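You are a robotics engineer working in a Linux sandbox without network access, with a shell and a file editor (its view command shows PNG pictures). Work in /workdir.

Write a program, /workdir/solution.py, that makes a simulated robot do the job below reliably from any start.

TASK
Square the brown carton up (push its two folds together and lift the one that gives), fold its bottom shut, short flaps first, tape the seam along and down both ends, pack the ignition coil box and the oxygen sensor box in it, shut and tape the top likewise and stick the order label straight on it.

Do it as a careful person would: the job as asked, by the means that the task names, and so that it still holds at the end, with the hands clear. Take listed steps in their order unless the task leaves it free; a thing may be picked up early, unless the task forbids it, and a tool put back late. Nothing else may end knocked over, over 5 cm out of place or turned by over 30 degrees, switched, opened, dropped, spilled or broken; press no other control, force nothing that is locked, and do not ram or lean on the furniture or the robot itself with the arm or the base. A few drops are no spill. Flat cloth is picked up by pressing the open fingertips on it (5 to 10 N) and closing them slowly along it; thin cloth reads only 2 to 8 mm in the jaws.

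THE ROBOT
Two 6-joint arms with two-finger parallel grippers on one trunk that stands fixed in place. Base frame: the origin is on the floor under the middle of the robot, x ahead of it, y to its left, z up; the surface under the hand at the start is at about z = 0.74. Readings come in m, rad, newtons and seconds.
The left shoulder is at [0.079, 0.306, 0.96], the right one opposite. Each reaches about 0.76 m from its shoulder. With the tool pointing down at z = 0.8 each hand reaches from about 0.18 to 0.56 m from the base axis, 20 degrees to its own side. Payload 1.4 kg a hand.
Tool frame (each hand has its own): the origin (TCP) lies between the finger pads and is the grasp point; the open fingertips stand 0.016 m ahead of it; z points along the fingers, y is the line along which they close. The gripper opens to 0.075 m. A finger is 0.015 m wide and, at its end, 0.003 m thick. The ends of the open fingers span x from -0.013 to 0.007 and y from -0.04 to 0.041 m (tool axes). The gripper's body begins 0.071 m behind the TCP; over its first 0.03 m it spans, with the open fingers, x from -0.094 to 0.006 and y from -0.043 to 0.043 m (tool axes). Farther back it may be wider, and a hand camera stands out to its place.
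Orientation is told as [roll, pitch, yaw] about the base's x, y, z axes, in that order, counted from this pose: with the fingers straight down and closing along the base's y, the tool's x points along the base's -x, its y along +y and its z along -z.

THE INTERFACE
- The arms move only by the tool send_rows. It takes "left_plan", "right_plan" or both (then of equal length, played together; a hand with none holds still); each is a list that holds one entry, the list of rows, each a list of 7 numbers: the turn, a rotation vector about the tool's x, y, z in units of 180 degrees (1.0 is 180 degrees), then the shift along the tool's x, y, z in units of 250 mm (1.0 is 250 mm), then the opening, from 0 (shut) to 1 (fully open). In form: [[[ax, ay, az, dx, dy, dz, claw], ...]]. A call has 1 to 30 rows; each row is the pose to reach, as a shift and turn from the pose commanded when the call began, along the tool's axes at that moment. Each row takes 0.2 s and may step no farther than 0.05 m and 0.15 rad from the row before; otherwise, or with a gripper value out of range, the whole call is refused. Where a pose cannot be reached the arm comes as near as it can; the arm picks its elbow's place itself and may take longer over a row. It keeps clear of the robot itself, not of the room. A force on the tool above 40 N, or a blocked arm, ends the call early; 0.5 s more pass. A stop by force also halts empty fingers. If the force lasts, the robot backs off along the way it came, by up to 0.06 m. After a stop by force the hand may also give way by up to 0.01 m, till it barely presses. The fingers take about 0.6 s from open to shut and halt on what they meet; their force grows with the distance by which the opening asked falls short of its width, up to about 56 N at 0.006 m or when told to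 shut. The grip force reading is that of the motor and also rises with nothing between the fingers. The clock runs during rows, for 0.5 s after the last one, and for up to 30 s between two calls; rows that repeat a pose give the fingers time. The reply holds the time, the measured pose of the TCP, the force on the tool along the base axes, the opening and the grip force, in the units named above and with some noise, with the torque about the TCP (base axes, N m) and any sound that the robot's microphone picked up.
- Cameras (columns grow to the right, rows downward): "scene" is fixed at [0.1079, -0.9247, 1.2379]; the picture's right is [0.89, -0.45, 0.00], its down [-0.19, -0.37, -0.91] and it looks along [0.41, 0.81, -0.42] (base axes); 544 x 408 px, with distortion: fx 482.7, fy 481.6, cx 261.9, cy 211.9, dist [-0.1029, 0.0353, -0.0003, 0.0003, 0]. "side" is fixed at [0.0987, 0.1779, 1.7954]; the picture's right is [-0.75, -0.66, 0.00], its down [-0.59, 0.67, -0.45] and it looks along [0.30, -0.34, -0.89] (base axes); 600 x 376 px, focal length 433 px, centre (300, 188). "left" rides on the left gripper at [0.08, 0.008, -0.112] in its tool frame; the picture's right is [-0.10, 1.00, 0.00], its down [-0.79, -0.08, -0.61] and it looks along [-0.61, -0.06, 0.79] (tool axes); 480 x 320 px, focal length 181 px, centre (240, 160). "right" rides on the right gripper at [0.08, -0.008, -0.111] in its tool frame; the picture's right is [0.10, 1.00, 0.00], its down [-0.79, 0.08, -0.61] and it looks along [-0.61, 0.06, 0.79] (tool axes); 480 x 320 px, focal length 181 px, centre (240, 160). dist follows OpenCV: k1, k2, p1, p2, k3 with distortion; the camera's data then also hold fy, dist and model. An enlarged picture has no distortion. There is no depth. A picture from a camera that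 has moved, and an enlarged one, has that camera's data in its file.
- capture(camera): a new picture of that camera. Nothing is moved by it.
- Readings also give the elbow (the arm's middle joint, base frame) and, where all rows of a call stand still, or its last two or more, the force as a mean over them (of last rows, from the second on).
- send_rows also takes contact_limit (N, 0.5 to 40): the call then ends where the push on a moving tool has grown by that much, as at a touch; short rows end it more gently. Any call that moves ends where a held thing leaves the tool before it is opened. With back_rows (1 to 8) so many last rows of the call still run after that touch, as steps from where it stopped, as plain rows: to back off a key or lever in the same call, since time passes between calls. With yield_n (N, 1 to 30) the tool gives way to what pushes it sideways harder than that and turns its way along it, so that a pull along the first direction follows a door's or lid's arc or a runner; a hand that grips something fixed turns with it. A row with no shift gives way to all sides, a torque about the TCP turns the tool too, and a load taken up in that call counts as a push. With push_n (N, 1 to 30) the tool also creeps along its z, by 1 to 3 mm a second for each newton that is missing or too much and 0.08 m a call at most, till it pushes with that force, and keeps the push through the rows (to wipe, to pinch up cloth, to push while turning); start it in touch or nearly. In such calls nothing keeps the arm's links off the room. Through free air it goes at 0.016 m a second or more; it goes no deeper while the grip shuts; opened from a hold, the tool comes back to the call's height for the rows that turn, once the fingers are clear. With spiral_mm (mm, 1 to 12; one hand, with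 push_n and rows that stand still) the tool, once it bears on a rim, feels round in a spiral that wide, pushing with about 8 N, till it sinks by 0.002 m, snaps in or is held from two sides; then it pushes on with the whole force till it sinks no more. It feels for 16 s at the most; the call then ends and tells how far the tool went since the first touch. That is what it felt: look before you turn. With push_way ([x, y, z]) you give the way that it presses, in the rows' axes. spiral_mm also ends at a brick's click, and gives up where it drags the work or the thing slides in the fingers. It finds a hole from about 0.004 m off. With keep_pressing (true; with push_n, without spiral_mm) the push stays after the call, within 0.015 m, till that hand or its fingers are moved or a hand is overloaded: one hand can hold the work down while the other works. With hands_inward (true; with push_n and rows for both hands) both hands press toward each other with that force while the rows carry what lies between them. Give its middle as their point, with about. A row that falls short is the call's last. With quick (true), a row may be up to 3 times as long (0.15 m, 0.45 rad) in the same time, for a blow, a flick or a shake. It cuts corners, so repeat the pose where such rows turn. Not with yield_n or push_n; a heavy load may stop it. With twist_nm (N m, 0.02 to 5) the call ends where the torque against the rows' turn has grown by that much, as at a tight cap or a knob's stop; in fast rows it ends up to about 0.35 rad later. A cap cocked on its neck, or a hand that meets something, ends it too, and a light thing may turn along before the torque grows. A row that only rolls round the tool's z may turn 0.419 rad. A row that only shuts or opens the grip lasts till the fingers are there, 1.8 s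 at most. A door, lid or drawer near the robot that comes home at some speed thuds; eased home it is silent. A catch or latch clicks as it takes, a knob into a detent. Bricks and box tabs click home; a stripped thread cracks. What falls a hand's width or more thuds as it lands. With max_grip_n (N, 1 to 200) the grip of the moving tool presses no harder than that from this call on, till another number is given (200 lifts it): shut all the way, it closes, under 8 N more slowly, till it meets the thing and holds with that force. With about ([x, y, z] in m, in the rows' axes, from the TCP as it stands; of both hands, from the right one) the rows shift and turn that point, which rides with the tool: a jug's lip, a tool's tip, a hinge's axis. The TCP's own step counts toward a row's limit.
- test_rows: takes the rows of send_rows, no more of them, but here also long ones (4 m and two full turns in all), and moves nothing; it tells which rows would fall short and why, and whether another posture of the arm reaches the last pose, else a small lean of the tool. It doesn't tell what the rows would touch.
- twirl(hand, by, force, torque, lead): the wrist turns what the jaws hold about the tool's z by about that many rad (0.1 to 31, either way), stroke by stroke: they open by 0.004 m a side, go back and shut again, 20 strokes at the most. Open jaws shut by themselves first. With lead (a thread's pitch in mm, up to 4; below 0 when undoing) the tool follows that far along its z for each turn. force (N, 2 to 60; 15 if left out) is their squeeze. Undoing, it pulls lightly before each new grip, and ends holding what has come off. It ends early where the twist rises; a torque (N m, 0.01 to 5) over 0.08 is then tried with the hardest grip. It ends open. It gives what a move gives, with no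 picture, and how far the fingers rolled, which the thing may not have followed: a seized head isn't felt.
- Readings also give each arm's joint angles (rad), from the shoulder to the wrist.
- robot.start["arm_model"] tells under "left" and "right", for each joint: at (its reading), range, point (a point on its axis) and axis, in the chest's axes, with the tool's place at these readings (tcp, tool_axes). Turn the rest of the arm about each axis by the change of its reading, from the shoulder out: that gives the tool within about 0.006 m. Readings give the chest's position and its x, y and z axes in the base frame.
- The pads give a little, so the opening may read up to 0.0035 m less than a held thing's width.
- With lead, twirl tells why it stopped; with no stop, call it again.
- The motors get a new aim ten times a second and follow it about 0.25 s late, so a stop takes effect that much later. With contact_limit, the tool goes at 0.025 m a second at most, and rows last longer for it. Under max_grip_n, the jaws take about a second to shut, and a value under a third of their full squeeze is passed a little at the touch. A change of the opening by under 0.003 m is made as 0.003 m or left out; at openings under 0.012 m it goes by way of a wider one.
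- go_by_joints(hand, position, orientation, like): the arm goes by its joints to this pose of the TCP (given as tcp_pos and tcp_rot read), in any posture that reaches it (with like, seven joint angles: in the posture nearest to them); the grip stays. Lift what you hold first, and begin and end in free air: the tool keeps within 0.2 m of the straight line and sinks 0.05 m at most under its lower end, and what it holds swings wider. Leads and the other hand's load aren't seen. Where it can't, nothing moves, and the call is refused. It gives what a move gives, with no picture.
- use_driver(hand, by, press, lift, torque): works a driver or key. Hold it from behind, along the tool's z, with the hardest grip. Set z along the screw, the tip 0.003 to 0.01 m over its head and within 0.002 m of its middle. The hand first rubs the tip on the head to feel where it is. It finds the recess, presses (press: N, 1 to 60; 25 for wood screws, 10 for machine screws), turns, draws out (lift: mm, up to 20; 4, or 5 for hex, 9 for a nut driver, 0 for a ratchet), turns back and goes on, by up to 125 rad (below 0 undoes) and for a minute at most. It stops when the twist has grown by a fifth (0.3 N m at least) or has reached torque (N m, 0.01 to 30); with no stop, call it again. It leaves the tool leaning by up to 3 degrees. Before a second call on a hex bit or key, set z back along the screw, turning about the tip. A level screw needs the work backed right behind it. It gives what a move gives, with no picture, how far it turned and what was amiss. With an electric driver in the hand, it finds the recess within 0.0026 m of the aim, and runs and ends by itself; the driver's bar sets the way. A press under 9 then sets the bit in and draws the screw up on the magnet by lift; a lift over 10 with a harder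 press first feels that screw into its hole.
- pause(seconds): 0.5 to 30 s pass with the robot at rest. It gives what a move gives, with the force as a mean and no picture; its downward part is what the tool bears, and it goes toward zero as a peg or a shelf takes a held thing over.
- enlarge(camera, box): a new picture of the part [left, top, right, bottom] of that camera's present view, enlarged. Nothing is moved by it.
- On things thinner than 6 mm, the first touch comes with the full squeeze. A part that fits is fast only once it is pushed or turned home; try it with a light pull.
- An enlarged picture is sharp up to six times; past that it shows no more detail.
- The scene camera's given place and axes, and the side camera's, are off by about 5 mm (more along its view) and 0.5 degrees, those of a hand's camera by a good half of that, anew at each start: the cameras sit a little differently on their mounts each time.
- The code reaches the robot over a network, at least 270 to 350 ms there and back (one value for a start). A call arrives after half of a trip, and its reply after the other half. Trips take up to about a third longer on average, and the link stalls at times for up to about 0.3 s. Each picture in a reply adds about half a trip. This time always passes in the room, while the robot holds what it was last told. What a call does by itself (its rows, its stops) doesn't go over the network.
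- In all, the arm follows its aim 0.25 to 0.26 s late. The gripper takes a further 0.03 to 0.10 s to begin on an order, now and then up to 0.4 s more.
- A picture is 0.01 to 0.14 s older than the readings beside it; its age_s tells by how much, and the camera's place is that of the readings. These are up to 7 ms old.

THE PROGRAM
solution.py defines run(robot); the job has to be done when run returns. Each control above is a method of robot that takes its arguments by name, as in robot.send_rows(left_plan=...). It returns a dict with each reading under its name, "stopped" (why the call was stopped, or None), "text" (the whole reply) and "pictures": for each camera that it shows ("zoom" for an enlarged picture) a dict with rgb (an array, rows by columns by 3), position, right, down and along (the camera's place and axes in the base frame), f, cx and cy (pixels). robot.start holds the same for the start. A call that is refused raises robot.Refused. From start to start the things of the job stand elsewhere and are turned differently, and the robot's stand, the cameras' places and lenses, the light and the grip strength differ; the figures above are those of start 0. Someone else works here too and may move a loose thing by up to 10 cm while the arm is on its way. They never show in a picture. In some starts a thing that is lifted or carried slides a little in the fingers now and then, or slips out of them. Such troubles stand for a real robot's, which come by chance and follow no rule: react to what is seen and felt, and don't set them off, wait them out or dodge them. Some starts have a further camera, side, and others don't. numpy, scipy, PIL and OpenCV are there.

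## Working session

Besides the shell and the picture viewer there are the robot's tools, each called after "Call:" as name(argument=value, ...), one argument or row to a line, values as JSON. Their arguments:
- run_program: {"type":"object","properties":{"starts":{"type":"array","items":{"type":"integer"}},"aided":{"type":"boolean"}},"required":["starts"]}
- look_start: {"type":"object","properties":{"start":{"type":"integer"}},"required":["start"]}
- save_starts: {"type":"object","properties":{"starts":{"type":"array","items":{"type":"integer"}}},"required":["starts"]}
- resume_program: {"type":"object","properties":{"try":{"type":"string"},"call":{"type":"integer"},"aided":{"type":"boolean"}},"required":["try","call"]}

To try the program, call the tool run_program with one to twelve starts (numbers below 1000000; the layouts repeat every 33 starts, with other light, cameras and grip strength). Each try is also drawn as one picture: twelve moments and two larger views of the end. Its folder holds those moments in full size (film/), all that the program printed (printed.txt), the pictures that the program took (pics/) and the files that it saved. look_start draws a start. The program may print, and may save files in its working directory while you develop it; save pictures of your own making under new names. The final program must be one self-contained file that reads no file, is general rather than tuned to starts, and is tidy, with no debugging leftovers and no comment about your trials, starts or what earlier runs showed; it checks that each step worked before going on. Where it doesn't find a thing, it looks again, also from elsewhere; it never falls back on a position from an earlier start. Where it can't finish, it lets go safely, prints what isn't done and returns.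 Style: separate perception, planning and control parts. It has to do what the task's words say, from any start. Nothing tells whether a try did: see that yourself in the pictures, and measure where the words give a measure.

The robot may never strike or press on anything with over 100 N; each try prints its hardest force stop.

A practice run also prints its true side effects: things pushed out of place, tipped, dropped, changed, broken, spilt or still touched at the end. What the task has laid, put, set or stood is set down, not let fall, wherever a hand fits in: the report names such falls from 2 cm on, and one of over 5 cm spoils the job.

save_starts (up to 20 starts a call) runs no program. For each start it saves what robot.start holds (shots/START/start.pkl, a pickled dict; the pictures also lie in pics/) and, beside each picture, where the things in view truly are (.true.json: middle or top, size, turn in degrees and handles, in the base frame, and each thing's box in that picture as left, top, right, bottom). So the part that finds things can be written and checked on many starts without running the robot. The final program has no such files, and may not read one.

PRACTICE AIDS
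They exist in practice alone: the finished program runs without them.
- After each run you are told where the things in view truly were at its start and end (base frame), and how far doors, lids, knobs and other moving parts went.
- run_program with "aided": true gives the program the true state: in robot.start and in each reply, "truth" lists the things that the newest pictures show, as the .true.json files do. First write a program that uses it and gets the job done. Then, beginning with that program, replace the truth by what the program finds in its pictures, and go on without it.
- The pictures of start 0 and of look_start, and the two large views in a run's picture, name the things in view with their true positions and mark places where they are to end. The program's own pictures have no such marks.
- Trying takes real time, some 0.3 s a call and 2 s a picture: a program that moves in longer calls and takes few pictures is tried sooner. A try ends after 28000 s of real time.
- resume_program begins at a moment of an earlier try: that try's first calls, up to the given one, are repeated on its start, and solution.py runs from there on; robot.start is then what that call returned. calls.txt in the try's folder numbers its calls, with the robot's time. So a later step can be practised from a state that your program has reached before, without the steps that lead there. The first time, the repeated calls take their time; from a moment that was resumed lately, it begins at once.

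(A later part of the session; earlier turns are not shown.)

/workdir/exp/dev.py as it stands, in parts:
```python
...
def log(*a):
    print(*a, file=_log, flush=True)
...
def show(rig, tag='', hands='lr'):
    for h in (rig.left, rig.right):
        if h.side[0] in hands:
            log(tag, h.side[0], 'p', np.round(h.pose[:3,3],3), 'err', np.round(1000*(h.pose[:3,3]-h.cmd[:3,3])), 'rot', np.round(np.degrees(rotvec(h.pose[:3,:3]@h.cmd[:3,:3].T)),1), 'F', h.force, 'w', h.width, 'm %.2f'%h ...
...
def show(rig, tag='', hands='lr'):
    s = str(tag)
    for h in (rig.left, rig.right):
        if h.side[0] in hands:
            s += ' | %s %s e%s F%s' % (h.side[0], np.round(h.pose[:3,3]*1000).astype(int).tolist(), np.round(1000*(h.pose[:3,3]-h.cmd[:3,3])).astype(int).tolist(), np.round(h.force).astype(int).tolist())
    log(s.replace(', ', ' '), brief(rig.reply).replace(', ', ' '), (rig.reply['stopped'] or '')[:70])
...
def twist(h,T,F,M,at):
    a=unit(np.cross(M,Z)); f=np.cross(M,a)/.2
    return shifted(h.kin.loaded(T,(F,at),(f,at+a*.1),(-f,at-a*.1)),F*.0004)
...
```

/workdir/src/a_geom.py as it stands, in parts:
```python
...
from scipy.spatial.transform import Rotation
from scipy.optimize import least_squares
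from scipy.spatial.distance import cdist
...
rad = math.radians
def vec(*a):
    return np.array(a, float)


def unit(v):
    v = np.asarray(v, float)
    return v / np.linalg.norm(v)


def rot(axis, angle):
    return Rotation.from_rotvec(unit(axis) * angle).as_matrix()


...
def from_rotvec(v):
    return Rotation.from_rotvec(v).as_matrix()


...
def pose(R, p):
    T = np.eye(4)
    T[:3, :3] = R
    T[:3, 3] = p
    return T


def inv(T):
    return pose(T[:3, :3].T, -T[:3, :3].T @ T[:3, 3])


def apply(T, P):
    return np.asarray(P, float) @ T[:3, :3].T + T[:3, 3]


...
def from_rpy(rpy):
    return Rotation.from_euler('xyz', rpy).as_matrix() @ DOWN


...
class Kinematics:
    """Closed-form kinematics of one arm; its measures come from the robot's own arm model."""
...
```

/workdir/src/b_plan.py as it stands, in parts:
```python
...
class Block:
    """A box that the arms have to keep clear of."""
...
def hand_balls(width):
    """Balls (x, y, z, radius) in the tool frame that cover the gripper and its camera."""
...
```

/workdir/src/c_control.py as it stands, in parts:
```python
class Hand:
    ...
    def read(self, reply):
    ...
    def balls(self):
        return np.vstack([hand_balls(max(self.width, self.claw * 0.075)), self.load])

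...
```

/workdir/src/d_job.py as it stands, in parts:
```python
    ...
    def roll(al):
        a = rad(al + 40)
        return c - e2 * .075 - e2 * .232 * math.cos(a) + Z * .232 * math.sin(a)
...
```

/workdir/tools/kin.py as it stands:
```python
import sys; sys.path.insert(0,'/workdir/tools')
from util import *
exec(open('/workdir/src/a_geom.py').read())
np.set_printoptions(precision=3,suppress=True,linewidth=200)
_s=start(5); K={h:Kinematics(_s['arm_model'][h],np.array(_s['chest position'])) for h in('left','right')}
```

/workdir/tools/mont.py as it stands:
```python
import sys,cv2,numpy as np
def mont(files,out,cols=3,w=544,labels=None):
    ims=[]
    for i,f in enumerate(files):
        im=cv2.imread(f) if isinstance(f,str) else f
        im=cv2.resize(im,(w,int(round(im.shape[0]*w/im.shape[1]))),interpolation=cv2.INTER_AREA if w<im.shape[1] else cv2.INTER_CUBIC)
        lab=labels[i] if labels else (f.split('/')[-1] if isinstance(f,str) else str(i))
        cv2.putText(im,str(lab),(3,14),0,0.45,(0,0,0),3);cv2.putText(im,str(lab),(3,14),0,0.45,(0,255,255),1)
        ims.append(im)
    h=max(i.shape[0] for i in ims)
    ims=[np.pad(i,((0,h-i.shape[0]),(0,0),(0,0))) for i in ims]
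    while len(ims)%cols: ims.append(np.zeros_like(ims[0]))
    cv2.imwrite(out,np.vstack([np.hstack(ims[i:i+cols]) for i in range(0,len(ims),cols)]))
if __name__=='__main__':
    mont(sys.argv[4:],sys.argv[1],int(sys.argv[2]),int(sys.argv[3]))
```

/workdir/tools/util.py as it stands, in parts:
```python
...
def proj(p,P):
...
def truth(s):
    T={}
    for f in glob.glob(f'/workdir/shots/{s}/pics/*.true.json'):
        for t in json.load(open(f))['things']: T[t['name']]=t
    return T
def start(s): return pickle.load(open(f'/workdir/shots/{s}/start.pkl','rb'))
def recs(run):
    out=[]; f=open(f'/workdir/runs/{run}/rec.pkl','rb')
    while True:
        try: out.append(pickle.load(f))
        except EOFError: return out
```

```bash
cd /workdir; tail -4 runs/054_start5/log.txt; tail -2 runs/054_start5/calls.txt | cut -c1-600; ls runs/054_start5 runs/054_start5/pics | head -20; python3 - <<'E'
import sys; sys.path.insert(0,'tools')
from util import *
d=pickle.load(open('runs/054_start24/data.pkl','rb'))
mont([x['pic']['rgb'][:,:,::-1].copy() for x in d['data'][:36]],'view/a.png',6,280)
print({k:v for k,v in d['data'][3]['pic'].items() if k!='rgb'}); print(d['data'][3]['r'])
r=recs('054_start5'); print(r[-1]['r'])
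E
```

```text
      route right [0.141 0.106] 0.109
      route right [0.106 0.102] 0.101
      route right [0.102 0.07 ] 0.074
   TEXT ["right hand out of reach, approached as far as the arm can: row 3 (row 3: the arm would meet the robot's body; short by 0.029 m and 0.052 rad)"]
51 103.9 s capture
52 105.8 s send_rows
runs/054_start5:
calls.txt
film
film.png
log.txt
pics
printed.txt
rec.pkl
solution.py

runs/054_start5/pics:
000_left.json
000_left.png
000_right.json
000_right.png
000_scene.json
000_scene.png
000_side.json
000_side.png
004_scene.json
{'position': array([ 0.2606, -0.1025,  1.043 ]), 'right': array([ 0.304 ,  0.952 , -0.0351]), 'down': array([ 0.2487, -0.0438,  0.9676]), 'along': array([ 0.9196, -0.3028, -0.2501]), 'f': 181.3, 'cx': 240.0, 'cy': 160.0, 'age_s': 0.035}
{'stopped': None, 'taken': ''}
{'stopped': None, 'time_s': 103.5, 'left_tcp_pos': [0.2705, 0.5192, 1.015], 'left_tcp_rot': [-0.009, 0.012, 0.6], 'left_ft_force': [0.0, -0.5, -1.5], 'left_mean force': [0.52, -0.11, -0.65], 'left_moment': [0.02, -0.04, 0.05], 'left_gripper_width': 0.0749, 'left_finger_force': 0.1, 'left_joint angles': [-0.782, 0.314, 0.0, 1.321, 1.518, 1.566, -0.183], 'left_elbow': [0.1321, 0.3721, 1.211], 'right_tcp_pos': [0.2829, -0.3097, 0.9717], 'right_tcp_rot': [0.651, -0.351, -0.079], 'right_ft_force': [0.0, 0.9, 0.9], 'right_mean force': [0.21, 0.08, 0.73], 'right_moment': [0.01, 0.01, 0.01], 'right_gripper_width': 0.0749, 'right_finger_force': 0.0, 'right_joint angles': [-0.48, -0.126, 0.0, 2.084, 1.166, 0.843, -0.515], 'right_elbow': [0.048, -0.2941, 1.2219], "right joints allow a turn about the tool's z of": [2.793, -1.571], 'chest position': [0.0002, -0.0, 0.9599], 'chest axes': [[1.0, 0.0, 0.0], [0.0, 1.0, 0.0], [0.0, 0.0, 1.0]], 'truth': [{'name': 'brown carton',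 'centre': [0.418, -0.184, 0.742], 'size': [0.21, 0.101, 0.004], 'yaw': -85.0, 'tilt': 0, 'foot_top_z': [0.74, 0.743]}, {'name': 'ignition coil box', 'centre': [0.298, 0.121, 0.762], 'size': [0.15, 0.052, 0.045], 'yaw': -90.0, 'tilt': 0, 'foot_top_z': [0.74, 0.785]}, {'name': 'brown carton inside', 'top': [0.374, -0.188, 0.818], 'size': [0.198, 0.138], 'yaw': -85.0}, {'name': 'oxygen sensor box', 'centre': [0.505, 0.049, 0.76], 'size': [0.11, 0.045, 0.04], 'yaw': -115.0, 'tilt': 0, 'foot_top_z': [0.74, 0.78]}, {'name': 'order label', 'centre': [0.619, 0.161, 0.815], 'size': [0.064, 0.1, 0.0], 'yaw': -76.0, 'tilt': 0, 'foot_top_z': [0.814, 0.816]}, {'name': 'brown carton back bottom flap', 'centre': [0.342, -0.341, 0.751], 'handles': [[0.315, -0.377, 0.751]], 'moves': 'turns', 'axis': [0.08, -1.0, 0.0], 'pivot': [0.38, -0.338, 0.751], 'now': 0.0, 'shut_open': [90.0, 0.0]}, {'name': 'brown carton right bottom flap', 'centre': [0.348, -0.37, 0.744], 'handles': [[0.317, -0.349, 0.744]], 'moves': 'turns', 'axis': [-0.08, 1.0, -0.03], 'pivot': [0.386, -0.367, 0.744], 'now': -0.0, 'shut_open': [90.0, 0.0]}, {'name': 'brown carton front bottom flap', 'centre': [0.33, -0.191, 0.742], 'handles': [[0.297, -0.16, 0.742]], 'moves': 'turns', 'axis': [-0.08, 1.0, 0.0], 'pivot': [0.368, -0.188, 0.742], 'now': 0.0, 'shut_open': [90.0, 0.0]}, {'name': 'brown carton back wall', 'centre': [0.43, -0.334, 0.751], 'moves': 'turns', 'axis': [-1.0, -0.08, 0.0], 'pivot': [0.439, -0.438, 0.749], 'now': 178.0, 'shut_open': [90.0, 0.0]}, {'name': 'brown carton left bottom flap', 'centre': [0.331, -0.161, 0.748], 'handles': [[0.304, -0.187, 0.749]], 'moves': 'turns', 'axis': [0.08, -1.0, 0.03], 'pivot': [0.369, -0.158, 0.748], 'now': 0.0, 'shut_open': [90.0, 0.0]}, {'name': 'brown carton right wall',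 'centre': [0.433, -0.364, 0.744], 'moves': 'turns', 'axis': [-1.0, -0.08, 0.0], 'pivot': [0.427, -0.289, 0.743], 'now': 2.0, 'shut_open': [90.0, 0.0]}, {'name': 'brown carton left wall', 'centre': [0.416, -0.154, 0.748], 'moves': 'turns', 'axis': [-1.0, -0.08, 0.0], 'pivot': [0.422, -0.229, 0.749], 'now': 2.0, 'shut_open': [90.0, 0.0]}, {'name': 'brown carton back top flap', 'centre': [0.519, -0.326, 0.751], 'handles': [[0.549, -0.324, 0.751]], 'moves': 'turns', 'axis': [-0.08, 1.0, 0.0], 'pivot': [0.481, -0.329, 0.751], 'now': 0.0, 'shut_open': [90.0, 0.0]}, {'name': 'brown carton right top flap', 'centre': [0.518, -0.357, 0.744], 'handles': [[0.547, -0.354, 0.744]], 'moves': 'turns', 'axis': [0.08, -1.0, 0.03], 'pivot': [0.48, -0.36, 0.744], 'now': -0.0, 'shut_open': [90.0, 0.0]}, {'name': 'brown carton front top flap', 'centre': [0.507, -0.177, 0.742], 'handles': [[0.537, -0.175, 0.742]], 'moves': 'turns', 'axis': [0.08, -1.0, 0.0], 'pivot': [0.469, -0.18, 0.742], 'now': 0.0, 'shut_open': [90.0, 0.0]}, {'name': 'brown carton left top flap', 'centre': [0.501, -0.147, 0.748], 'handles': [[0.53, -0.145, 0.748]], 'moves': 'turns', 'axis': [-0.08, 1.0, -0.03], 'pivot': [0.462, -0.15, 0.748], 'now': 0.0, 'shut_open': [90.0, 0.0]}]}
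```

View /workdir/view/a.png

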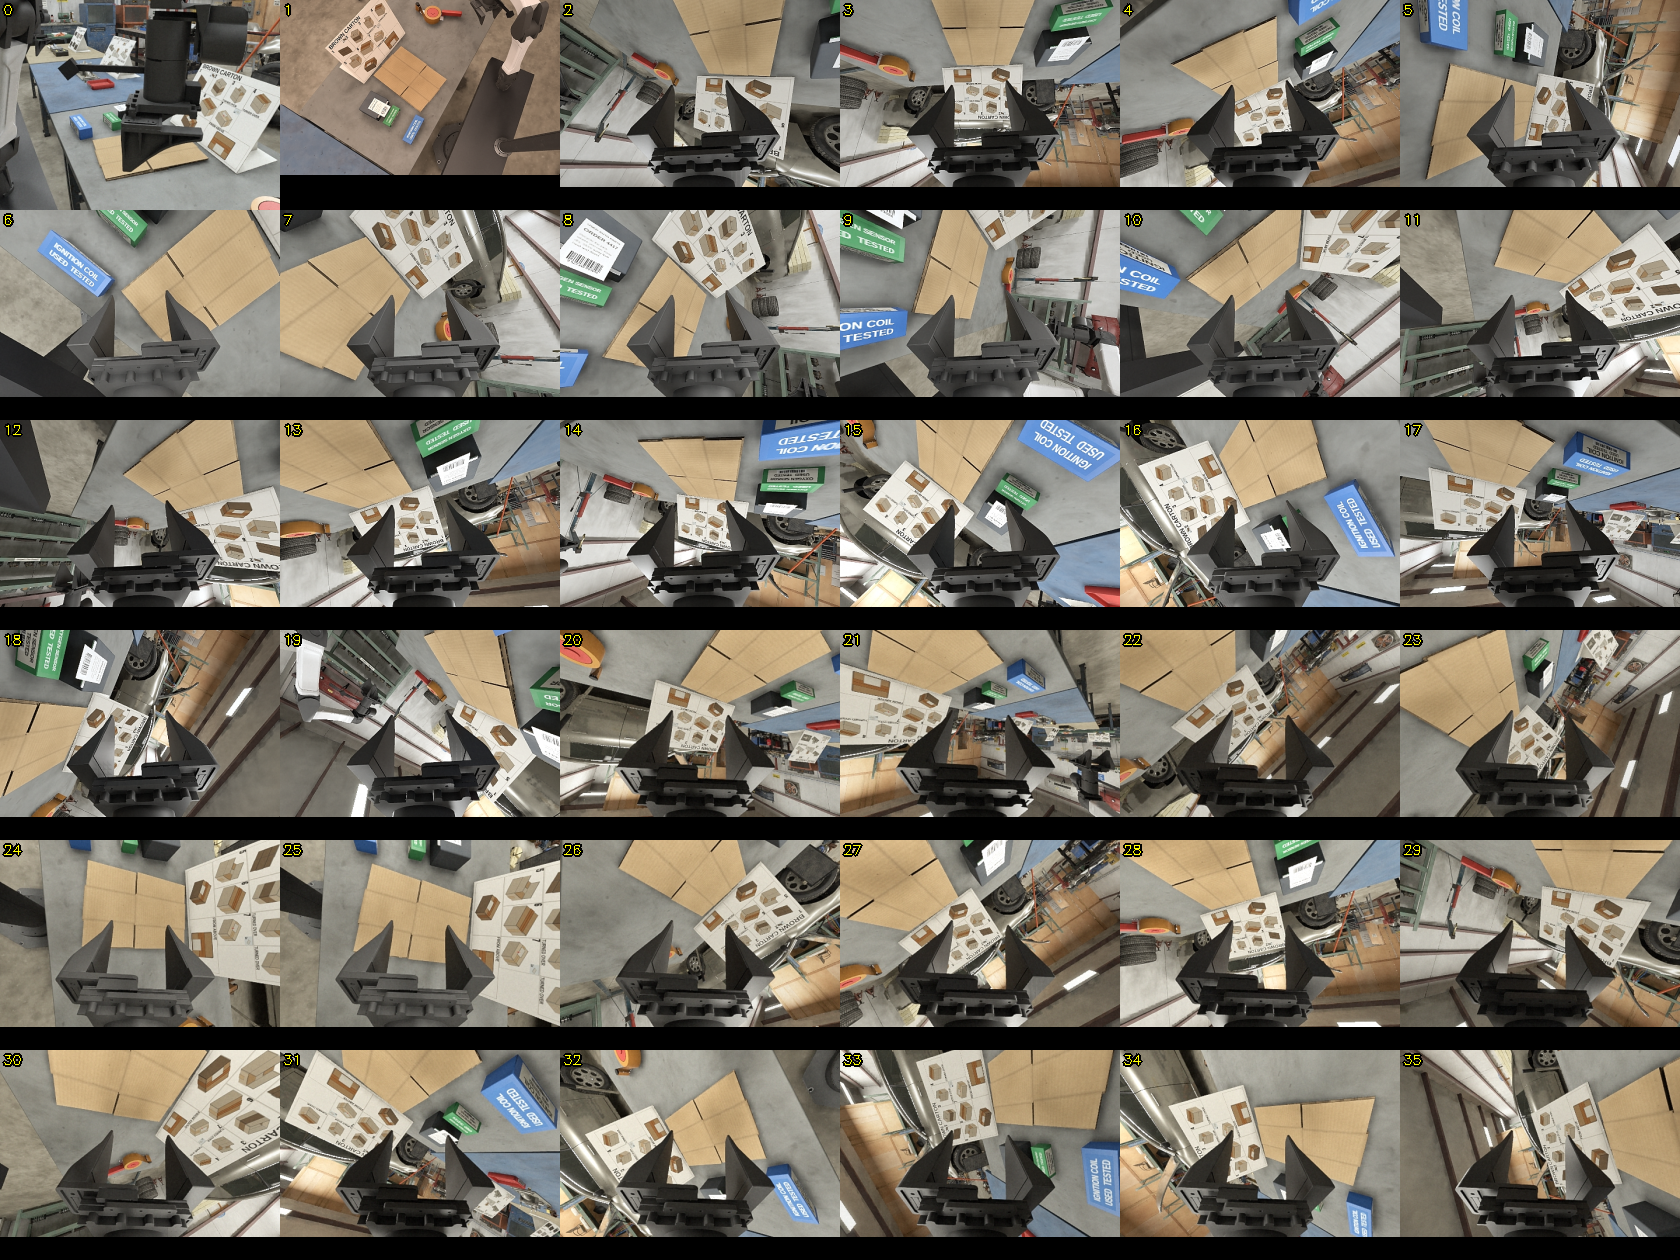

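```bash
cd /workdir && cat > /tmp/col.py <<'E'
import sys; sys.path.insert(0,'/workdir/tools')
from kin import *
def samp(p,P):
    u=proj(p,P); H,W=p['rgb'].shape[:2]; ok=(u[:,0]>1)&(u[:,0]<W-2)&(u[:,1]>1)&(u[:,1]<H-2)
    u=np.round(u[ok]).astype(int); return p['rgb'][u[:,1],u[:,0]].astype(float)
def f(c):
    if len(c)<10: return ' '*17
    l=np.log(c+12); return '%3.0f %5.2f %5.2f |'%(np.median(c.mean(1)),np.median(l[:,0]-l[:,2]),np.median(l[:,1]-(l[:,0]+l[:,2])/2))
rng=np.random.default_rng(0)
for s in range(33):
    T=truth(s); st=start(s)
    for cam in ('scene','side','right')[s%3:s%3+1] if s not in (14,7) else ('scene','side','left','right'):
        if cam not in st['pictures']: cam='scene'
        p=st['pictures'][cam]; out='%2d %-5s '%(s,cam)
        c=samp(p,np.c_[rng.uniform(.38,.7,800),rng.uniform(-.6,.35,800),np.full(800,.74)]); l=np.log(c+12); m=(c.mean(1)>70); out+=f(c[m][np.abs(l[m,0]-l[m,2]-np.percentile(l[m,0]-l[m,2],30))<.08]) if m.sum()>20 else ' '*17
        for n,k in (('brown carton left wall',(1,0,-1)),('ignition coil box',(-1,0,1)),('oxygen sensor box',(-.5,1,-.5)),('order label',(.3,.3,.3))):
            if n not in T: out+=' '*17; continue
            t=T[n]; sz=np.array(t.get('size',(.15,.15,.004))); P=apply(pose(rot(Z,rad(t.get('yaw',0))),t['centre']),np.c_[rng.uniform(-.4,.4,(200,2)),np.full(200,.5)]*sz)
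            c=samp(p,P); sc=np.log(c+12)@k
            out+=f(c[sc>=np.percentile(sc,60)]) if len(c)>30 else ' '*17
        print(out)
d=pickle.load(open('/workdir/runs/054_start24/data.pkl','rb'))
for x in d['data'][2:20:2]:
    p=x['pic']; print(f(samp(p,np.c_[rng.uniform(.33,.38,300),rng.uniform(-.4,-.3,300),np.full(300,.74)])),f(samp(p,np.c_[rng.uniform(.42,.55,300),rng.uniform(-.2,-.1,300),np.full(300,.74)])))
E
python3 /tmp/col.py
```

```text
 0 scene 152  0.19  0.03 |162  0.55  0.07 |155 -0.39 -0.00 |148  0.06  0.32 |247  0.07  0.01 |
 1 side  146  0.10  0.01 |159  0.46  0.05 |155 -0.58  0.01 |142 -0.09  0.39 |251  0.03  0.00 |
 2 right 152  0.07  0.02 |155  0.41  0.06 |162 -0.47  0.02 |158 -0.04  0.26 | 37  0.19  0.03 |
 3 scene 137  0.06  0.03 |156  0.39  0.07 |182 -0.31  0.00 |146 -0.06  0.25 |234 -0.02  0.02 |
 4 side  118  0.05  0.01 |132  0.46  0.05 |114 -0.74 -0.03 |113 -0.14  0.43 |255  0.00  0.00 |
 5 right 188 -0.06  0.02 |189  0.28  0.05 |182 -0.60  0.03 | 54 -0.05  0.04 | 54 -0.03  0.01 |
 6 scene 165  0.11  0.02 |179  0.42  0.06 |187 -0.27 -0.02 |179  0.02  0.20 |250  0.04 -0.00 |
 7 scene 140  0.08  0.01 |139  0.47  0.05 |144 -0.48 -0.03 |136 -0.04  0.30 |248  0.02  0.00 |
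 7 side  125  0.25 -0.02 |131  0.67  0.03 |119 -0.54 -0.05 |112  0.09  0.38 |241  0.11  0.01 |
 7 left  158  0.00  0.02 |182  0.33  0.06 |167 -0.72  0.01 |153 -0.15  0.34 |254 -0.00  0.00 |
 7 right 138  0.11  0.00 |137  0.51  0.04 |148 -0.39 -0.04 | 82 -0.07  0.38 |251  0.03  0.00 |
 8 right 180  0.08  0.03 |191  0.39  0.08 |197 -0.35  0.01 |173 -0.05  0.28 | 62  0.12  0.03 |
 9 scene 156  0.08  0.04 |179  0.40  0.08 |188 -0.27  0.00 | 72  0.04  0.35 |254  0.00  0.01 |
10 side  135  0.14 -0.01 |132  0.53  0.03 |137 -0.28 -0.05 |143  0.04  0.19 |202  0.10 -0.02 |
11 right 159  0.01  0.01 |155  0.35  0.05 |178 -0.43 -0.01 |161 -0.10  0.26 |234 -0.03  0.00 |
12 scene 152  0.05  0.01 |173  0.38  0.05 |170 -0.37 -0.02 |166 -0.04  0.20 |247  0.00  0.00 |
13 side  120  0.10  0.03 |144  0.48  0.08 |119 -0.70  0.01 |112 -0.05  0.34 |239  0.02  0.01 |
14 scene 167  0.06  0.03 |180  0.34  0.07 |195 -0.26 -0.00 |175 -0.03  0.23 |241 -0.02  0.01 |
14 side  215  0.07  0.03 |231  0.29  0.14 |222 -0.29  0.11 |210 -0.11  0.28 |255  0.00  0.00 |
14 left  174  0.12  0.03 |203  0.40  0.07 |190 -0.47  0.03 |176 -0.01  0.29 |254  0.00  0.00 |
14 right 202  0.02  0.04 |225  0.28  0.08 |216 -0.35  0.06 | 64  0.18  0.06 |167  0.02  0.03 |
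15 scene 187  0.01 -0.01 |196  0.28  0.03 |193 -0.34 -0.02 |191 -0.05  0.10 |253 -0.01 -0.01 |
16 side  132 -0.04 -0.02 |140  0.34  0.02 |146 -0.58 -0.03 |116 -0.24  0.37 |244 -0.02 -0.02 |
17 right 132  0.09  0.03 |140  0.46  0.07 |144 -0.56  0.03 |126 -0.02  0.33 |110  0.09  0.02 |
18 scene 151  0.06  0.01 |148  0.43  0.05 |153 -0.47 -0.03 |148 -0.03  0.23 |242  0.00 -0.01 |
19 side  138  0.01  0.03 |153  0.40  0.07 |153 -0.66  0.02 |143 -0.12  0.32 |254  0.01  0.00 |
20 right 158  0.03  0.02 |174  0.38  0.06 |179 -0.55  0.00 | 43  0.22  0.04 |145 -0.04  0.00 |
21 scene 171  0.03  0.02 |167  0.35  0.05 |168 -0.39  0.00 |177 -0.06  0.19 | 96  0.03  0.01 |
22 side  126  0.00  0.03 |144  0.39  0.07 |136 -0.65 -0.01 |123 -0.15  0.37 |249  0.00  0.01 |
23 right 160  0.05  0.01 |180  0.34  0.05 |180 -0.33  0.01 |172 -0.07  0.23 | 39  0.14  0.02 |
24 scene 153  0.00  0.02 |148  0.39  0.06 |164 -0.59 -0.00 |132 -0.15  0.35 |253 -0.02  0.01 |
25 side  137 -0.02  0.04 |148  0.36  0.08 |153 -0.71  0.02 |130 -0.22  0.43 |252 -0.04  0.02 |
26 right 167  0.07  0.00 |183  0.39  0.04 |182 -0.46 -0.01 |171 -0.06  0.27 |139  0.06 -0.01 |
27 scene 154  0.05  0.04 |164  0.40  0.08 |159 -0.64  0.03 |147 -0.10  0.35 |252 -0.03  0.02 |
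28 side  154 -0.02  0.01 |177  0.32  0.05 |171 -0.58  0.00 |158 -0.18  0.34 |255  0.00  0.00 |
29 right 180  0.01  0.02 |193  0.33  0.06 |194 -0.50  0.01 | 52  0.06  0.04 |255  0.00  0.00 |
30 scene 168  0.07  0.02 |168  0.39  0.06 |177 -0.34 -0.02 | 70  0.00  0.30 |250 -0.01  0.00 |
31 side  158 -0.09  0.01 |173  0.27  0.05 |169 -0.73  0.02 |150 -0.28  0.37 |255 -0.00  0.00 |
32 right 161 -0.05  0.01 |183  0.30  0.05 |201 -0.40  0.02 |168 -0.18  0.29 |255  0.00  0.00 |
122  0.04  0.02 | 134  0.41  0.06 |
146  0.03  0.02 | 167  0.38  0.06 |
 89  0.03  0.01 | 166  0.38  0.06 |
 72  0.03  0.01 |  84  0.05  0.01 |
145  0.04  0.02 | 165  0.39  0.06 |
142  0.04  0.02 | 162  0.37  0.06 |
149  0.04  0.02 | 172  0.38  0.06 |
                  172  0.39  0.06 |
                  162  0.39  0.06 |
```

```bash
cd /workdir
mkdir -p old && cp -r src exp old/ && cat > src/b_things.py <<'E'


TABLE = 0.74


def flat_pose(x, y, yaw, z=TABLE):
    return pose(rot(Z, yaw), (x, y, z))


class Prism:
    """A convex part of one colour: an outline in x and y, between two heights."""

    def __init__(self, outline, low, high, colour):
        ring, n = np.array(outline, float), len(outline)
        self.colour = colour
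        self.corners = np.vstack([np.c_[ring, np.full(n, z)] for z in (low, high)])
        side = np.roll(ring, -1, 0) - ring
        normals = np.c_[side[:, 1], -side[:, 0], np.zeros(n)] / np.linalg.norm(side, axis=1)[:, None]
        self.normals = np.vstack([normals, -Z, Z])
        self.offsets = np.r_[(normals[:, :2] * ring).sum(1), -low, high]
        self.edges = [e for i in range(n) for e in ((i, (i + 1) % n, i, n), (n + i, n + (i + 1) % n, i, n + 1), (i, n + i, (i - 1) % n, i))]

    def hit(self, origin, rays):
        """The distance at which each ray enters the part, and the normal there."""
        slope = rays @ self.normals.T
        with np.errstate(divide='ignore', invalid='ignore'):
            t = (self.offsets - self.normals @ origin) / slope
        near = np.where(slope < 0, t, -np.inf)
        enter, leave = near.max(1), np.where(slope >= 0, t, np.inf).min(1)
        return np.where((enter < leave) & (enter > 0), enter, np.inf), self.normals[near.argmax(1)]


def slab(x, y, z, colour):
    return Prism([(x[0], y[0]), (x[1], y[0]), (x[1], y[1]), (x[0], y[1])], *z, colour)


def disc(centre, radius, z, colour):
    a = np.arange(20) * math.pi / 10
    return Prism(np.c_[np.cos(a), np.sin(a)] * radius * 1.008 + centre[:2], *z, colour)


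def both(a):
    return -a, a


class Thing:
    """Parts at a place on the table; the state begins with x, y and yaw."""
    symmetry = 2 * math.pi

    def __init__(self, name, parts, state=(0, 0, 0)):
        self.name, self.parts, self.state = name, parts, vec(*state)

    def poses(self, state):
        return [flat_pose(*state)] * len(self.parts)

    @property
    def frame(self):
        return flat_pose(*self.state[:3])

    def corners(self, state=None):
        poses = self.poses(self.state if state is None else state)
        return [apply(T, part.corners) for T, part in zip(poses, self.parts)]

    def block(self):
        P = apply(inv(self.frame), np.vstack(self.corners()))
        return Block(self.frame, P.min(0) * (1, 1, 0), P.max(0))


class Item(Thing):
    symmetry = math.pi

    def __init__(self, name, size, colour):
        super().__init__(name, [slab(both(size[0] / 2), both(size[1] / 2), (0, size[2]), colour)])
        self.size = size


LENGTH, WIDTH, HEIGHT, FLAP, BOARD = 0.21, 0.15, 0.101, 0.075, 0.0035


def panels(opening, first, second):
    """Poses of the four walls and of the flaps at both ends, about the middle of the tube, whose axis is z.

    The long walls run along y. In a wall's frame y points outward; in a flap's frame z runs from its crease.
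    """
    across = vec(math.sin(opening), -math.cos(opening), 0) * WIDTH / 2
    folds = [-across + Y * LENGTH / 2, -across - Y * LENGTH / 2, across - Y * LENGTH / 2, across + Y * LENGTH / 2]
    walls, flaps = [], [[], []]
    for i in range(4):
        along = unit(folds[i] - folds[(i + 1) % 4])
        out = np.cross(Z, along)
        walls.append(pose(np.column_stack([along, out, Z]), (folds[i] + folds[(i + 1) % 4]) / 2 + out * BOARD / 2))
        for end, sign, angles in ((0, 1, first), (1, -1, second)):
            c, s = math.cos(angles[i]), math.sin(angles[i])
            hinge = np.array([[sign, 0, 0], [0, c, -s], [0, sign * s, sign * c]])
            flaps[end].append(walls[i] @ pose(hinge, Z * sign * (HEIGHT / 2 - BOARD * (i % 2))))
    return walls + flaps[0] + flaps[1]


class Carton(Thing):
    """State: x, y, yaw, the tube's opening angle, and the angles of the front, right, back and left flap at work."""
    symmetry = math.pi
    LYING, BOTTOM_UP, UPRIGHT = range(3)

    def __init__(self):
        spans = [LENGTH / 2, WIDTH / 2] * 2
        walls = [slab(both(w), both(BOARD / 2), both(HEIGHT / 2 - BOARD * (i % 2)), 'brown') for i, w in enumerate(spans)]
        flaps = [slab(both(w - 0.003), both(BOARD / 2), (0, FLAP), 'brown') for w in spans]
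        super().__init__('carton', walls + flaps * 2, (0, 0, 0, rad(2), 0, 0, 0, 0))
        self.stance = self.LYING

    def body(self, state):
        """The frame of the tube; the flaps at work are at its +z end."""
        if self.stance == self.LYING:
            middle = vec(0, -WIDTH / 2 * (math.cos(state[3]) - 1), BOARD + WIDTH / 2 * math.sin(state[3]))
            return flat_pose(*state[:3]) @ pose(np.column_stack([Z, Y, -X]), middle)
        return flat_pose(*state[:3], TABLE + HEIGHT / 2 + (FLAP if self.stance == self.BOTTOM_UP else BOARD / 2))

    def poses(self, state):
        body = self.body(state)
        return [body @ T for T in panels(state[3], state[4:], [math.pi / 2 * (self.stance == self.UPRIGHT)] * 4)]
E
sed -i '/^TABLE = 0.74$/d' src/b_plan.py
cat > src/b_vision.py <<'E'


def ramp_up(v, low, high):
    return np.clip((v - low) / (high - low), 0, 1)


def sample(image, U):
    U = np.asarray(U, np.float32)
    flat = U.reshape(len(U), -1, 2)
    return cv2.remap(image, flat[..., 0], flat[..., 1], cv2.INTER_LINEAR, borderMode=cv2.BORDER_CONSTANT).reshape(U.shape[:-1])


class Picture:
    """A picture with its camera's pose, its colours and the depth of what hides the view."""

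    def __init__(self, data, camera):
        self.camera, self.rgb = camera, data['rgb']
        u, _, v = np.linalg.svd(np.column_stack([data['right'], data['down'], data['along']]))
        self.told = self.T = pose(u @ v, data['position'])
        self.focal = vec(data['f'], data.get('fy', data['f']))
        self.centre = vec(data['cx'], data['cy']) - 0.5
        self.dist = data.get('dist', [0] * 5)
        self.size = self.rgb.shape[1::-1]
        r, g, b = cv2.split(np.log(cv2.GaussianBlur(self.rgb.astype(np.float32), (0, 0), 0.6) + 12))
        self.light, self.warm, self.green = (r + g + b) / 3, r - b, g - (r + b) / 2
        self.free = np.full(self.light.shape, 9, np.float32)
        self.maps = {}

    def bend(self, x, y):
        k1, k2, p1, p2, k3 = self.dist
        r = np.minimum(x * x + y * y, 1.5)
        g = 1 + k1 * r + k2 * r * r + k3 * r ** 3
        return np.stack([x * g + 2 * p1 * x * y + p2 * (r + 2 * x * x), y * g + p1 * (r + 2 * y * y) + 2 * p2 * x * y], -1)

    def project(self, P, T=None):
        T = self.T if T is None else T
        C = (np.asarray(P) - T[:3, 3]) @ T[:3, :3]
        depth = np.maximum(C[..., 2], 0.005)
        return self.bend(C[..., 0] / depth, C[..., 1] / depth) * self.focal + self.centre

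    def rays(self, U):
        want = p = (U - self.centre) / self.focal
        for _ in range(3):
            p = p + want - self.bend(p[..., 0], p[..., 1])
        D = np.concatenate([p, np.ones_like(p[..., :1])], -1) @ self.T[:3, :3].T
        return D / np.linalg.norm(D, axis=-1, keepdims=True)

    def range_to(self, P):
        return np.linalg.norm(P - self.T[:3, 3], axis=-1)

    def shows(self, P):
        return sample(self.free, self.project(P)) > self.range_to(P)

    def hide(self, centres, radii):
        """Notes how far the view reaches before it meets one of these balls."""
        w, h = self.size[0] // 4, self.size[1] // 4
        U = (np.stack(np.meshgrid(np.arange(w), np.arange(h)), -1) + 0.5) * self.size / (w, h) - 0.5
        offset = centres - self.T[:3, 3]
        along = self.rays(U) @ offset.T
        inside = radii ** 2 - (offset ** 2).sum(1) + along ** 2
        depth = np.where((inside > 0) & (along > 0), along - np.sqrt(np.abs(inside)), 9).min(-1).astype(np.float32)
        self.free = cv2.erode(cv2.resize(depth, self.size, interpolation=cv2.INTER_NEAREST), np.ones((5, 5)),
                              borderType=cv2.BORDER_CONSTANT, borderValue=0)

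    def table_colour(self):
        """Brightness and hue of the commonest colour where the table lies."""
        P = np.stack(np.meshgrid(np.arange(0.33, 0.7, 0.01), np.arange(-0.6, 0.35, 0.01), TABLE), -1).reshape(-1, 3)
        U = self.project(P[self.shows(P)])
        if len(U) < 50:
            return None
        C = np.column_stack([sample(c, U) for c in (self.light, self.warm, self.green)])
        C = C[(C[:, 0] > np.percentile(C[:, 0], 80) - 0.6) & (np.abs(C[:, 1] - 0.06) < 0.22) & (np.abs(C[:, 2] - 0.01) < 0.06)]
        if len(C) < 50:
            return None
        return np.median(C[C[:, 1] < np.percentile(C[:, 1], 15) + 0.1], 0)

    def colour(self, name):
        """How much each pixel looks like that colour, from 0 to 1."""
        if name not in self.maps:
            light, warm, green = self.light - self.grey[0], self.warm - self.grey[1], self.green - self.grey[2]
            plain = ramp_up(np.abs(warm), 0.25, 0.15) * ramp_up(np.abs(green), 0.12, 0.06)
            self.maps[name] = {
                'brown': lambda: ramp_up(warm, 0.09, 0.24) * ramp_up(green / np.maximum(warm, 0.2), -0.2, -0.1),
                'red': lambda: ramp_up(warm / 2 - green, 0.12, 0.32) * ramp_up(green / np.maximum(warm, 0.2), -0.1, -0.25),
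                'blue': lambda: ramp_up(-warm, 0.12, 0.32) * ramp_up(green + warm / 2, 0.05, -0.03),
                'green': lambda: ramp_up(green - np.abs(warm) / 5, 0.04, 0.15),
                'white': lambda: ramp_up(light, 0.05, 0.25) * plain,
                'dark': lambda: ramp_up(light, -0.15, -0.4) * plain,
            }[name]().astype(np.float32)
        return self.maps[name]


def nudged(T, twist):
    return pose(from_rotvec(twist[3:]) @ T[:3, :3], T[:3, 3] + twist[:3])


def first_hit(picture, U, parts, poses):
    """For each pixel: the distance to the nearest part, its index and its normal."""
    rays, eye = picture.rays(U), picture.T[:3, 3]
    hits = [part.hit((eye - T[:3, 3]) @ T[:3, :3], rays @ T[:3, :3]) for part, T in zip(parts, poses)]
    depth = np.array([d for d, _ in hits])
    index, each = depth.argmin(0), np.arange(len(U))
    return depth[index, each], index, np.array([n @ T[:3, :3].T for (_, n), T in zip(hits, poses)])[index, each]


class Edges:
    """Points on the edges of the parts that a picture should show."""

    def __init__(self, picture, parts, poses):
        self.picture, rows = picture, []
        for k, (part, T) in enumerate(zip(parts, poses)):
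            eye = (picture.T[:3, 3] - T[:3, 3]) @ T[:3, :3]
            facing = part.normals @ eye > part.offsets
            for a, b, f, g in part.edges:
                if facing[f] != facing[g] or (facing[f] and part.normals[f] @ part.normals[g] < 0.5):
                    A, B = part.corners[a], part.corners[b]
                    sweep = np.cross(unit(A - eye), unit(B - eye))
                    count = int(min(np.linalg.norm(sweep) * picture.focal[0] / 6, np.linalg.norm(B - A) / 0.007) + 0.5)
                    out = T[:3, :3] @ unit(sweep) * np.sign(sweep @ (A - part.corners.mean(0)) + 1e-12)
                    rows += [(k, *(A + (B - A) * (i + 0.5) / count), *out) for i in range(count)]
        rows = np.array(rows).reshape(-1, 7)
        self.part, self.local = rows[:, 0].astype(int), rows[:, 1:4]
        P = self.points(poses)
        self.U, self.depth = picture.project(P), picture.range_to(P)
        self.normal = picture.project(P + rows[:, 4:] * 1e-4) - self.U
        self.normal /= np.linalg.norm(self.normal, axis=1, keepdims=True) + 1e-12
        (d0, _, _), (d1, k1, n1), (d2, k2, n2) = (first_hit(picture, self.U + s * self.normal, parts, poses) for s in (-0.01, -1.3, 1.3))
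        colours = np.array([part.colour for part in parts])
        self.colour = colours[self.part]
        self.outline = np.isinf(d2) | (colours[k2] != self.colour)
        d3, k3, _ = first_hit(picture, self.U + 4 * self.normal, parts, poses)
        step = self.outline | ((n1 * n2).sum(1) < 0.95) | (np.minimum(d2, 9) - self.depth > 0.02)
        self.outline &= np.isinf(d3) | (colours[k3] != self.colour)
        keep = (d0 > self.depth - 0.002) & step & picture.shows(P)
        for name in ('part', 'local', 'U', 'depth', 'normal', 'colour', 'outline'):
            setattr(self, name, getattr(self, name)[keep])

    def points(self, poses):
        T = np.array(poses)[self.part]
        return np.einsum('nij,nj->ni', T[:, :3, :3], self.local) + T[:, :3, 3]

    def offsets(self, poses, camera):
        return ((self.picture.project(self.points(poses), camera) - self.U) * self.normal).sum(1)

    def evidence(self, reach):
        """How much the picture looks like each edge, pixel by pixel across it."""
        picture, k = self.picture, np.arange(-reach, reach + 1)[None, :, None]
        if not len(self.U):
            return np.zeros((0, 2 * reach + 1), np.float32)
        line = self.U[:, None] + k * self.normal[:, None]
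        beside = self.normal[:, None, ::-1] * (1.5, -1.5)

        def profile(image, kernel):
            return cv2.filter2D(sum(sample(image, line + s * beside) for s in (-1, 0, 1)) / 3, -1, np.float32([kernel]))
        slope = np.abs(profile(picture.light, (1, 0, -1)))
        peak = slope / (slope + 0.05) * (slope / (cv2.dilate(slope, np.ones((1, 3))) + 1e-6)) ** 3 * ramp_up(slope, 0.01, 0.03)
        score = 0.6 * peak
        for name in set(self.colour):
            step = np.clip(profile(picture.colour(name), (0.2, 0.3, 0.5, 0, -0.5, -0.3, -0.2)), 0, 1)
            rows = self.outline & (self.colour == name)
            score[rows] = (step ** 2 * (0.6 + 0.6 * peak) + 0.2 * peak)[rows]
        return score * (sample(picture.free, line) > self.depth[:, None])


def settle(J, evidence, prior, mean, starts, widths):
    """From each start, the change that draws the edges onto the evidence; gives the best and its information."""
    reach = evidence.shape[1] // 2
    k, rows = np.arange(-reach, reach + 1, dtype=np.float32), np.arange(len(J))
    trust = min(0.6, 120 / max(len(J), 1))
    for width in widths:
        kernel = np.exp(-0.5 * (k[np.abs(k) <= 3 * width + 1] / width) ** 2)[None]
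        mass, moment = (cv2.filter2D(e, -1, kernel, borderType=cv2.BORDER_CONSTANT) for e in (evidence, evidence * k))
        for _ in range(4):
            at = np.clip(starts @ J.T + reach, 0, 2 * reach - 1e-3)
            i, part = at.astype(int), at % 1
            m, s = (t[rows, i] * (1 - part) + t[rows, i + 1] * part for t in (mass, moment))
            weight = trust * m / (m + 0.3 + 0.1 * width) / max(width / 2, 0.8) ** 2
            information = (J.T * weight[:, None]) @ J + prior
            starts = np.linalg.solve(information, ((weight * s / (m + 1e-9)) @ J + prior @ mean)[..., None])[..., 0]
    score = trust * np.log1p(m / 0.4).sum(1) - 0.5 * (((starts - mean) @ prior) * (starts - mean)).sum(1)
    return starts[score.argmax()], information[score.argmax()]


def fit(things, spreads, pictures, doubt):
    """Moves the things' states and the cameras until the edges match.

    doubt is the covariance of the cameras' poses. Gives the cameras' twists, the covariance of states and
    twists, and for each thing the share of its outline that was found.
    """
    parts = [part for thing in things for part in thing.parts]
    owner = np.concatenate([[i] * len(thing.parts) for i, thing in enumerate(things)])
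    cuts = np.cumsum([len(thing.state) for thing in things])
    first, cameras = np.concatenate([thing.state for thing in things]), [p.T for p in pictures]
    covariance = block_diag(np.diag(np.maximum(np.concatenate(spreads), 1e-5) ** 2), doubt)
    prior, root, n = np.linalg.inv(covariance), np.linalg.cholesky(covariance), cuts[-1]

    def posed(x):
        return [T for thing, state in zip(things, np.split(first + x[:n], cuts)) for T in thing.poses(state)]

    def aimed(x):
        return [nudged(T, twist) for T, twist in zip(cameras, x[n:].reshape(-1, 6))]
    x, rng = np.zeros(len(prior)), np.random.default_rng(0)
    for scatter, count, widths in ((1, 40, (12, 7, 4, 2.5)), (0.4, 16, (6, 3, 1.5)), (0, 1, (2, 1.2)), (0, 1, (1,))):
        poses = posed(x)
        for picture, T in zip(pictures, aimed(x)):
            picture.T = T
        edges = [Edges(picture, parts, poses) for picture in pictures]
        J = []
        for i, step in enumerate(np.eye(len(x)) * 1e-4):
            moved = posed(x + step) if i < n else poses
            J.append(np.concatenate([e.offsets(moved, T) for e, T in zip(edges, aimed(x + step))]) / 1e-4)
        J = np.array(J).T
        if len(J) < 10:
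            return np.zeros(len(doubt)), covariance, np.zeros(len(things))
        reach = int(min(110, 8 + 3 * widths[0] + 2.5 * scatter * np.median(np.linalg.norm(J @ root, axis=1))))
        evidence = np.vstack([e.evidence(reach) for e in edges])
        starts = rng.normal(size=(count, len(x))) @ root.T * scatter * np.linspace(0, 1.5, count)[:, None]
        change, information = settle(J, evidence, prior, -x, starts, widths)
        x = x + change
    for thing, state in zip(things, np.split(first + x[:n], cuts)):
        thing.state = state
    for picture, T in zip(pictures, aimed(x)):
        picture.T = T
    found = evidence[:, reach - 2:reach + 3].max(1) > 0.25
    whose = np.concatenate([np.where(e.outline, owner[e.part], -1) for e in edges])
    return x[n:], np.linalg.inv(information), np.array([found[whose == i].sum() / ((whose == i).sum() + 3) for i in range(len(things))])
E
sed -i 's/^from scipy.optimize import least_squares/from scipy.linalg import block_diag/' src/a_geom.py
cat > tools/lib.py <<'E'
import sys,time; sys.path.insert(0,'/workdir/tools')
from util import *
for _f in sorted(glob.glob('/workdir/src/*.py')): exec(compile(open(_f).read(),_f,'exec'))
np.set_printoptions(precision=3,suppress=True,linewidth=200)
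_s=start(5); K={h:Kinematics(_s['arm_model'][h],np.array(_s['chest position'])) for h in('left','right')}
def overlay(p,things,scale=2):
    im=p.rgb[:,:,::-1].copy(); m=p.free<2; im[m]=im[m]*.7+np.array([60,0,60]); im=cv2.resize(im,None,fx=scale,fy=scale,interpolation=cv2.INTER_CUBIC)
    e=Edges(p,[x for t in things for x in t.parts],[T for t in things for T in t.poses(t.state)])
    for u,o in zip(e.U,e.outline): cv2.circle(im,tuple(np.round(((u+.5)*scale-.5)*16).astype(int)),20,(0,0,255) if o else (255,255,0),-1,cv2.LINE_AA,4)
    return im
E
cat > /tmp/c1.py <<'E'
exec(open('/workdir/tools/lib.py').read())
d=pickle.load(open('/workdir/runs/054_start24/data.pkl','rb')); T=d['truth']
def known(T):
    c=Carton(); t=T['brown carton left wall']; yaw=rad(T['brown carton inside']['yaw']+90); p=vec(*t['centre'])+rot(Z,yaw)@vec(0,-.105,0); c.state[:3]=p[0],p[1],yaw
    th=[c]
    for n,col in (('ignition coil box','blue'),('oxygen sensor box','green')):
        i=Item(n,T[n]['size'],col); i.state=vec(*T[n]['centre'][:2],rad(T[n]['yaw'])); th.append(i)
    return th
st=start(24); MOUNT={}
for h in K:
    MOUNT[h]=inv(pose(from_rpy(st[h+'_tcp_rot']),st[h+'_tcp_pos']))@Picture(st['pictures'][h],h).T
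ims=[]; grey={}
for x in d['data'][1:40:4]:
    p=Picture(x['pic'],x['cam']); th=known(T); t0=time.time()
    if p.camera in K:
        B=hand_balls(.075)[:-3]; p.hide(apply(p.T@inv(MOUNT[p.camera]),B[:,:3]),B[:,3])
    p.grey=p.table_colour()
    tw,cov,q=fit(th,[[.001,.001,.005]+[0]*(len(t.state)-3) for t in th],[p],np.diag([.01]*3+[.05]*3)**2)
    print(p.camera,p.grey,tw[:3]*1000,np.degrees(tw[3:]),q,np.sqrt(np.diag(cov))[-6:]*[1e3,1e3,1e3,57,57,57],round(time.time()-t0,2)); ims.append(overlay(p,th))
mont(ims[:9],'/workdir/view/a.png',3,640)
E
python3 /tmp/c1.py
```

```text
side [ 4.954  0.224 -0.003] [-0.933 -3.769 -8.693] [-0.156  0.297  0.326] [0.981 0.932 0.897] [6.722 7.256 4.443 0.392 0.362 0.204] 0.13
left [4.947 0.027 0.019] [ 2.888  3.675 -1.377] [ 1.041 -1.599  2.227] [0.957 0.72  0.879] [1.078 1.564 1.048 0.215 0.192 0.196] 0.12
left [5.064 0.029 0.02 ] [  8.582   8.268 -17.3  ] [0.763 4.592 3.208] [0.959 0.643 0.625] [1.436 0.995 1.335 0.217 0.244 0.195] 0.11
left [5.114 0.029 0.019] [-1.621  1.456 -5.169] [0.758 2.478 3.723] [0.957 0.    0.885] [1.316 1.256 1.194 0.148 0.228 0.242] 0.11
left [5.045 0.022 0.018] [ 9.999  4.486 -7.43 ] [1.024 0.038 3.384] [0.923 0.925 0.889] [0.936 1.575 1.162 0.146 0.182 0.203] 0.11
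right [5.023 0.07  0.028] [ 0.872  2.319 -5.011] [-1.388  1.058 -2.682] [0.939 0.7   0.667] [1.228 2.327 1.491 0.191 0.195 0.265] 0.1
right [4.971 0.075 0.027] [  5.969   8.415 -10.738] [-1.232  2.485 -1.856] [0.962 0.727 0.769] [3.347 4.122 2.308 0.652 0.451 0.286] 0.1
right [5.065 0.078 0.028] [ 4.929 -3.934 -8.62 ] [-1.272 -3.231  0.437] [0.923 0.    0.   ] [2.179 2.858 1.845 0.28  0.236 0.441] 0.1
right [4.954 0.071 0.028] [ 4.22  -1.307  0.887] [-1.241 -1.836 -0.728] [0.953 0.864 0.652] [1.923 2.117 2.151 0.297 0.36  0.202] 0.12
right [5.066 0.069 0.027] [ 4.486  1.193 -2.678] [-1.088  1.137 -2.784] [0.966 0.87  0.692] [3.354 2.981 3.877 0.555 0.44  0.265] 0.11
```

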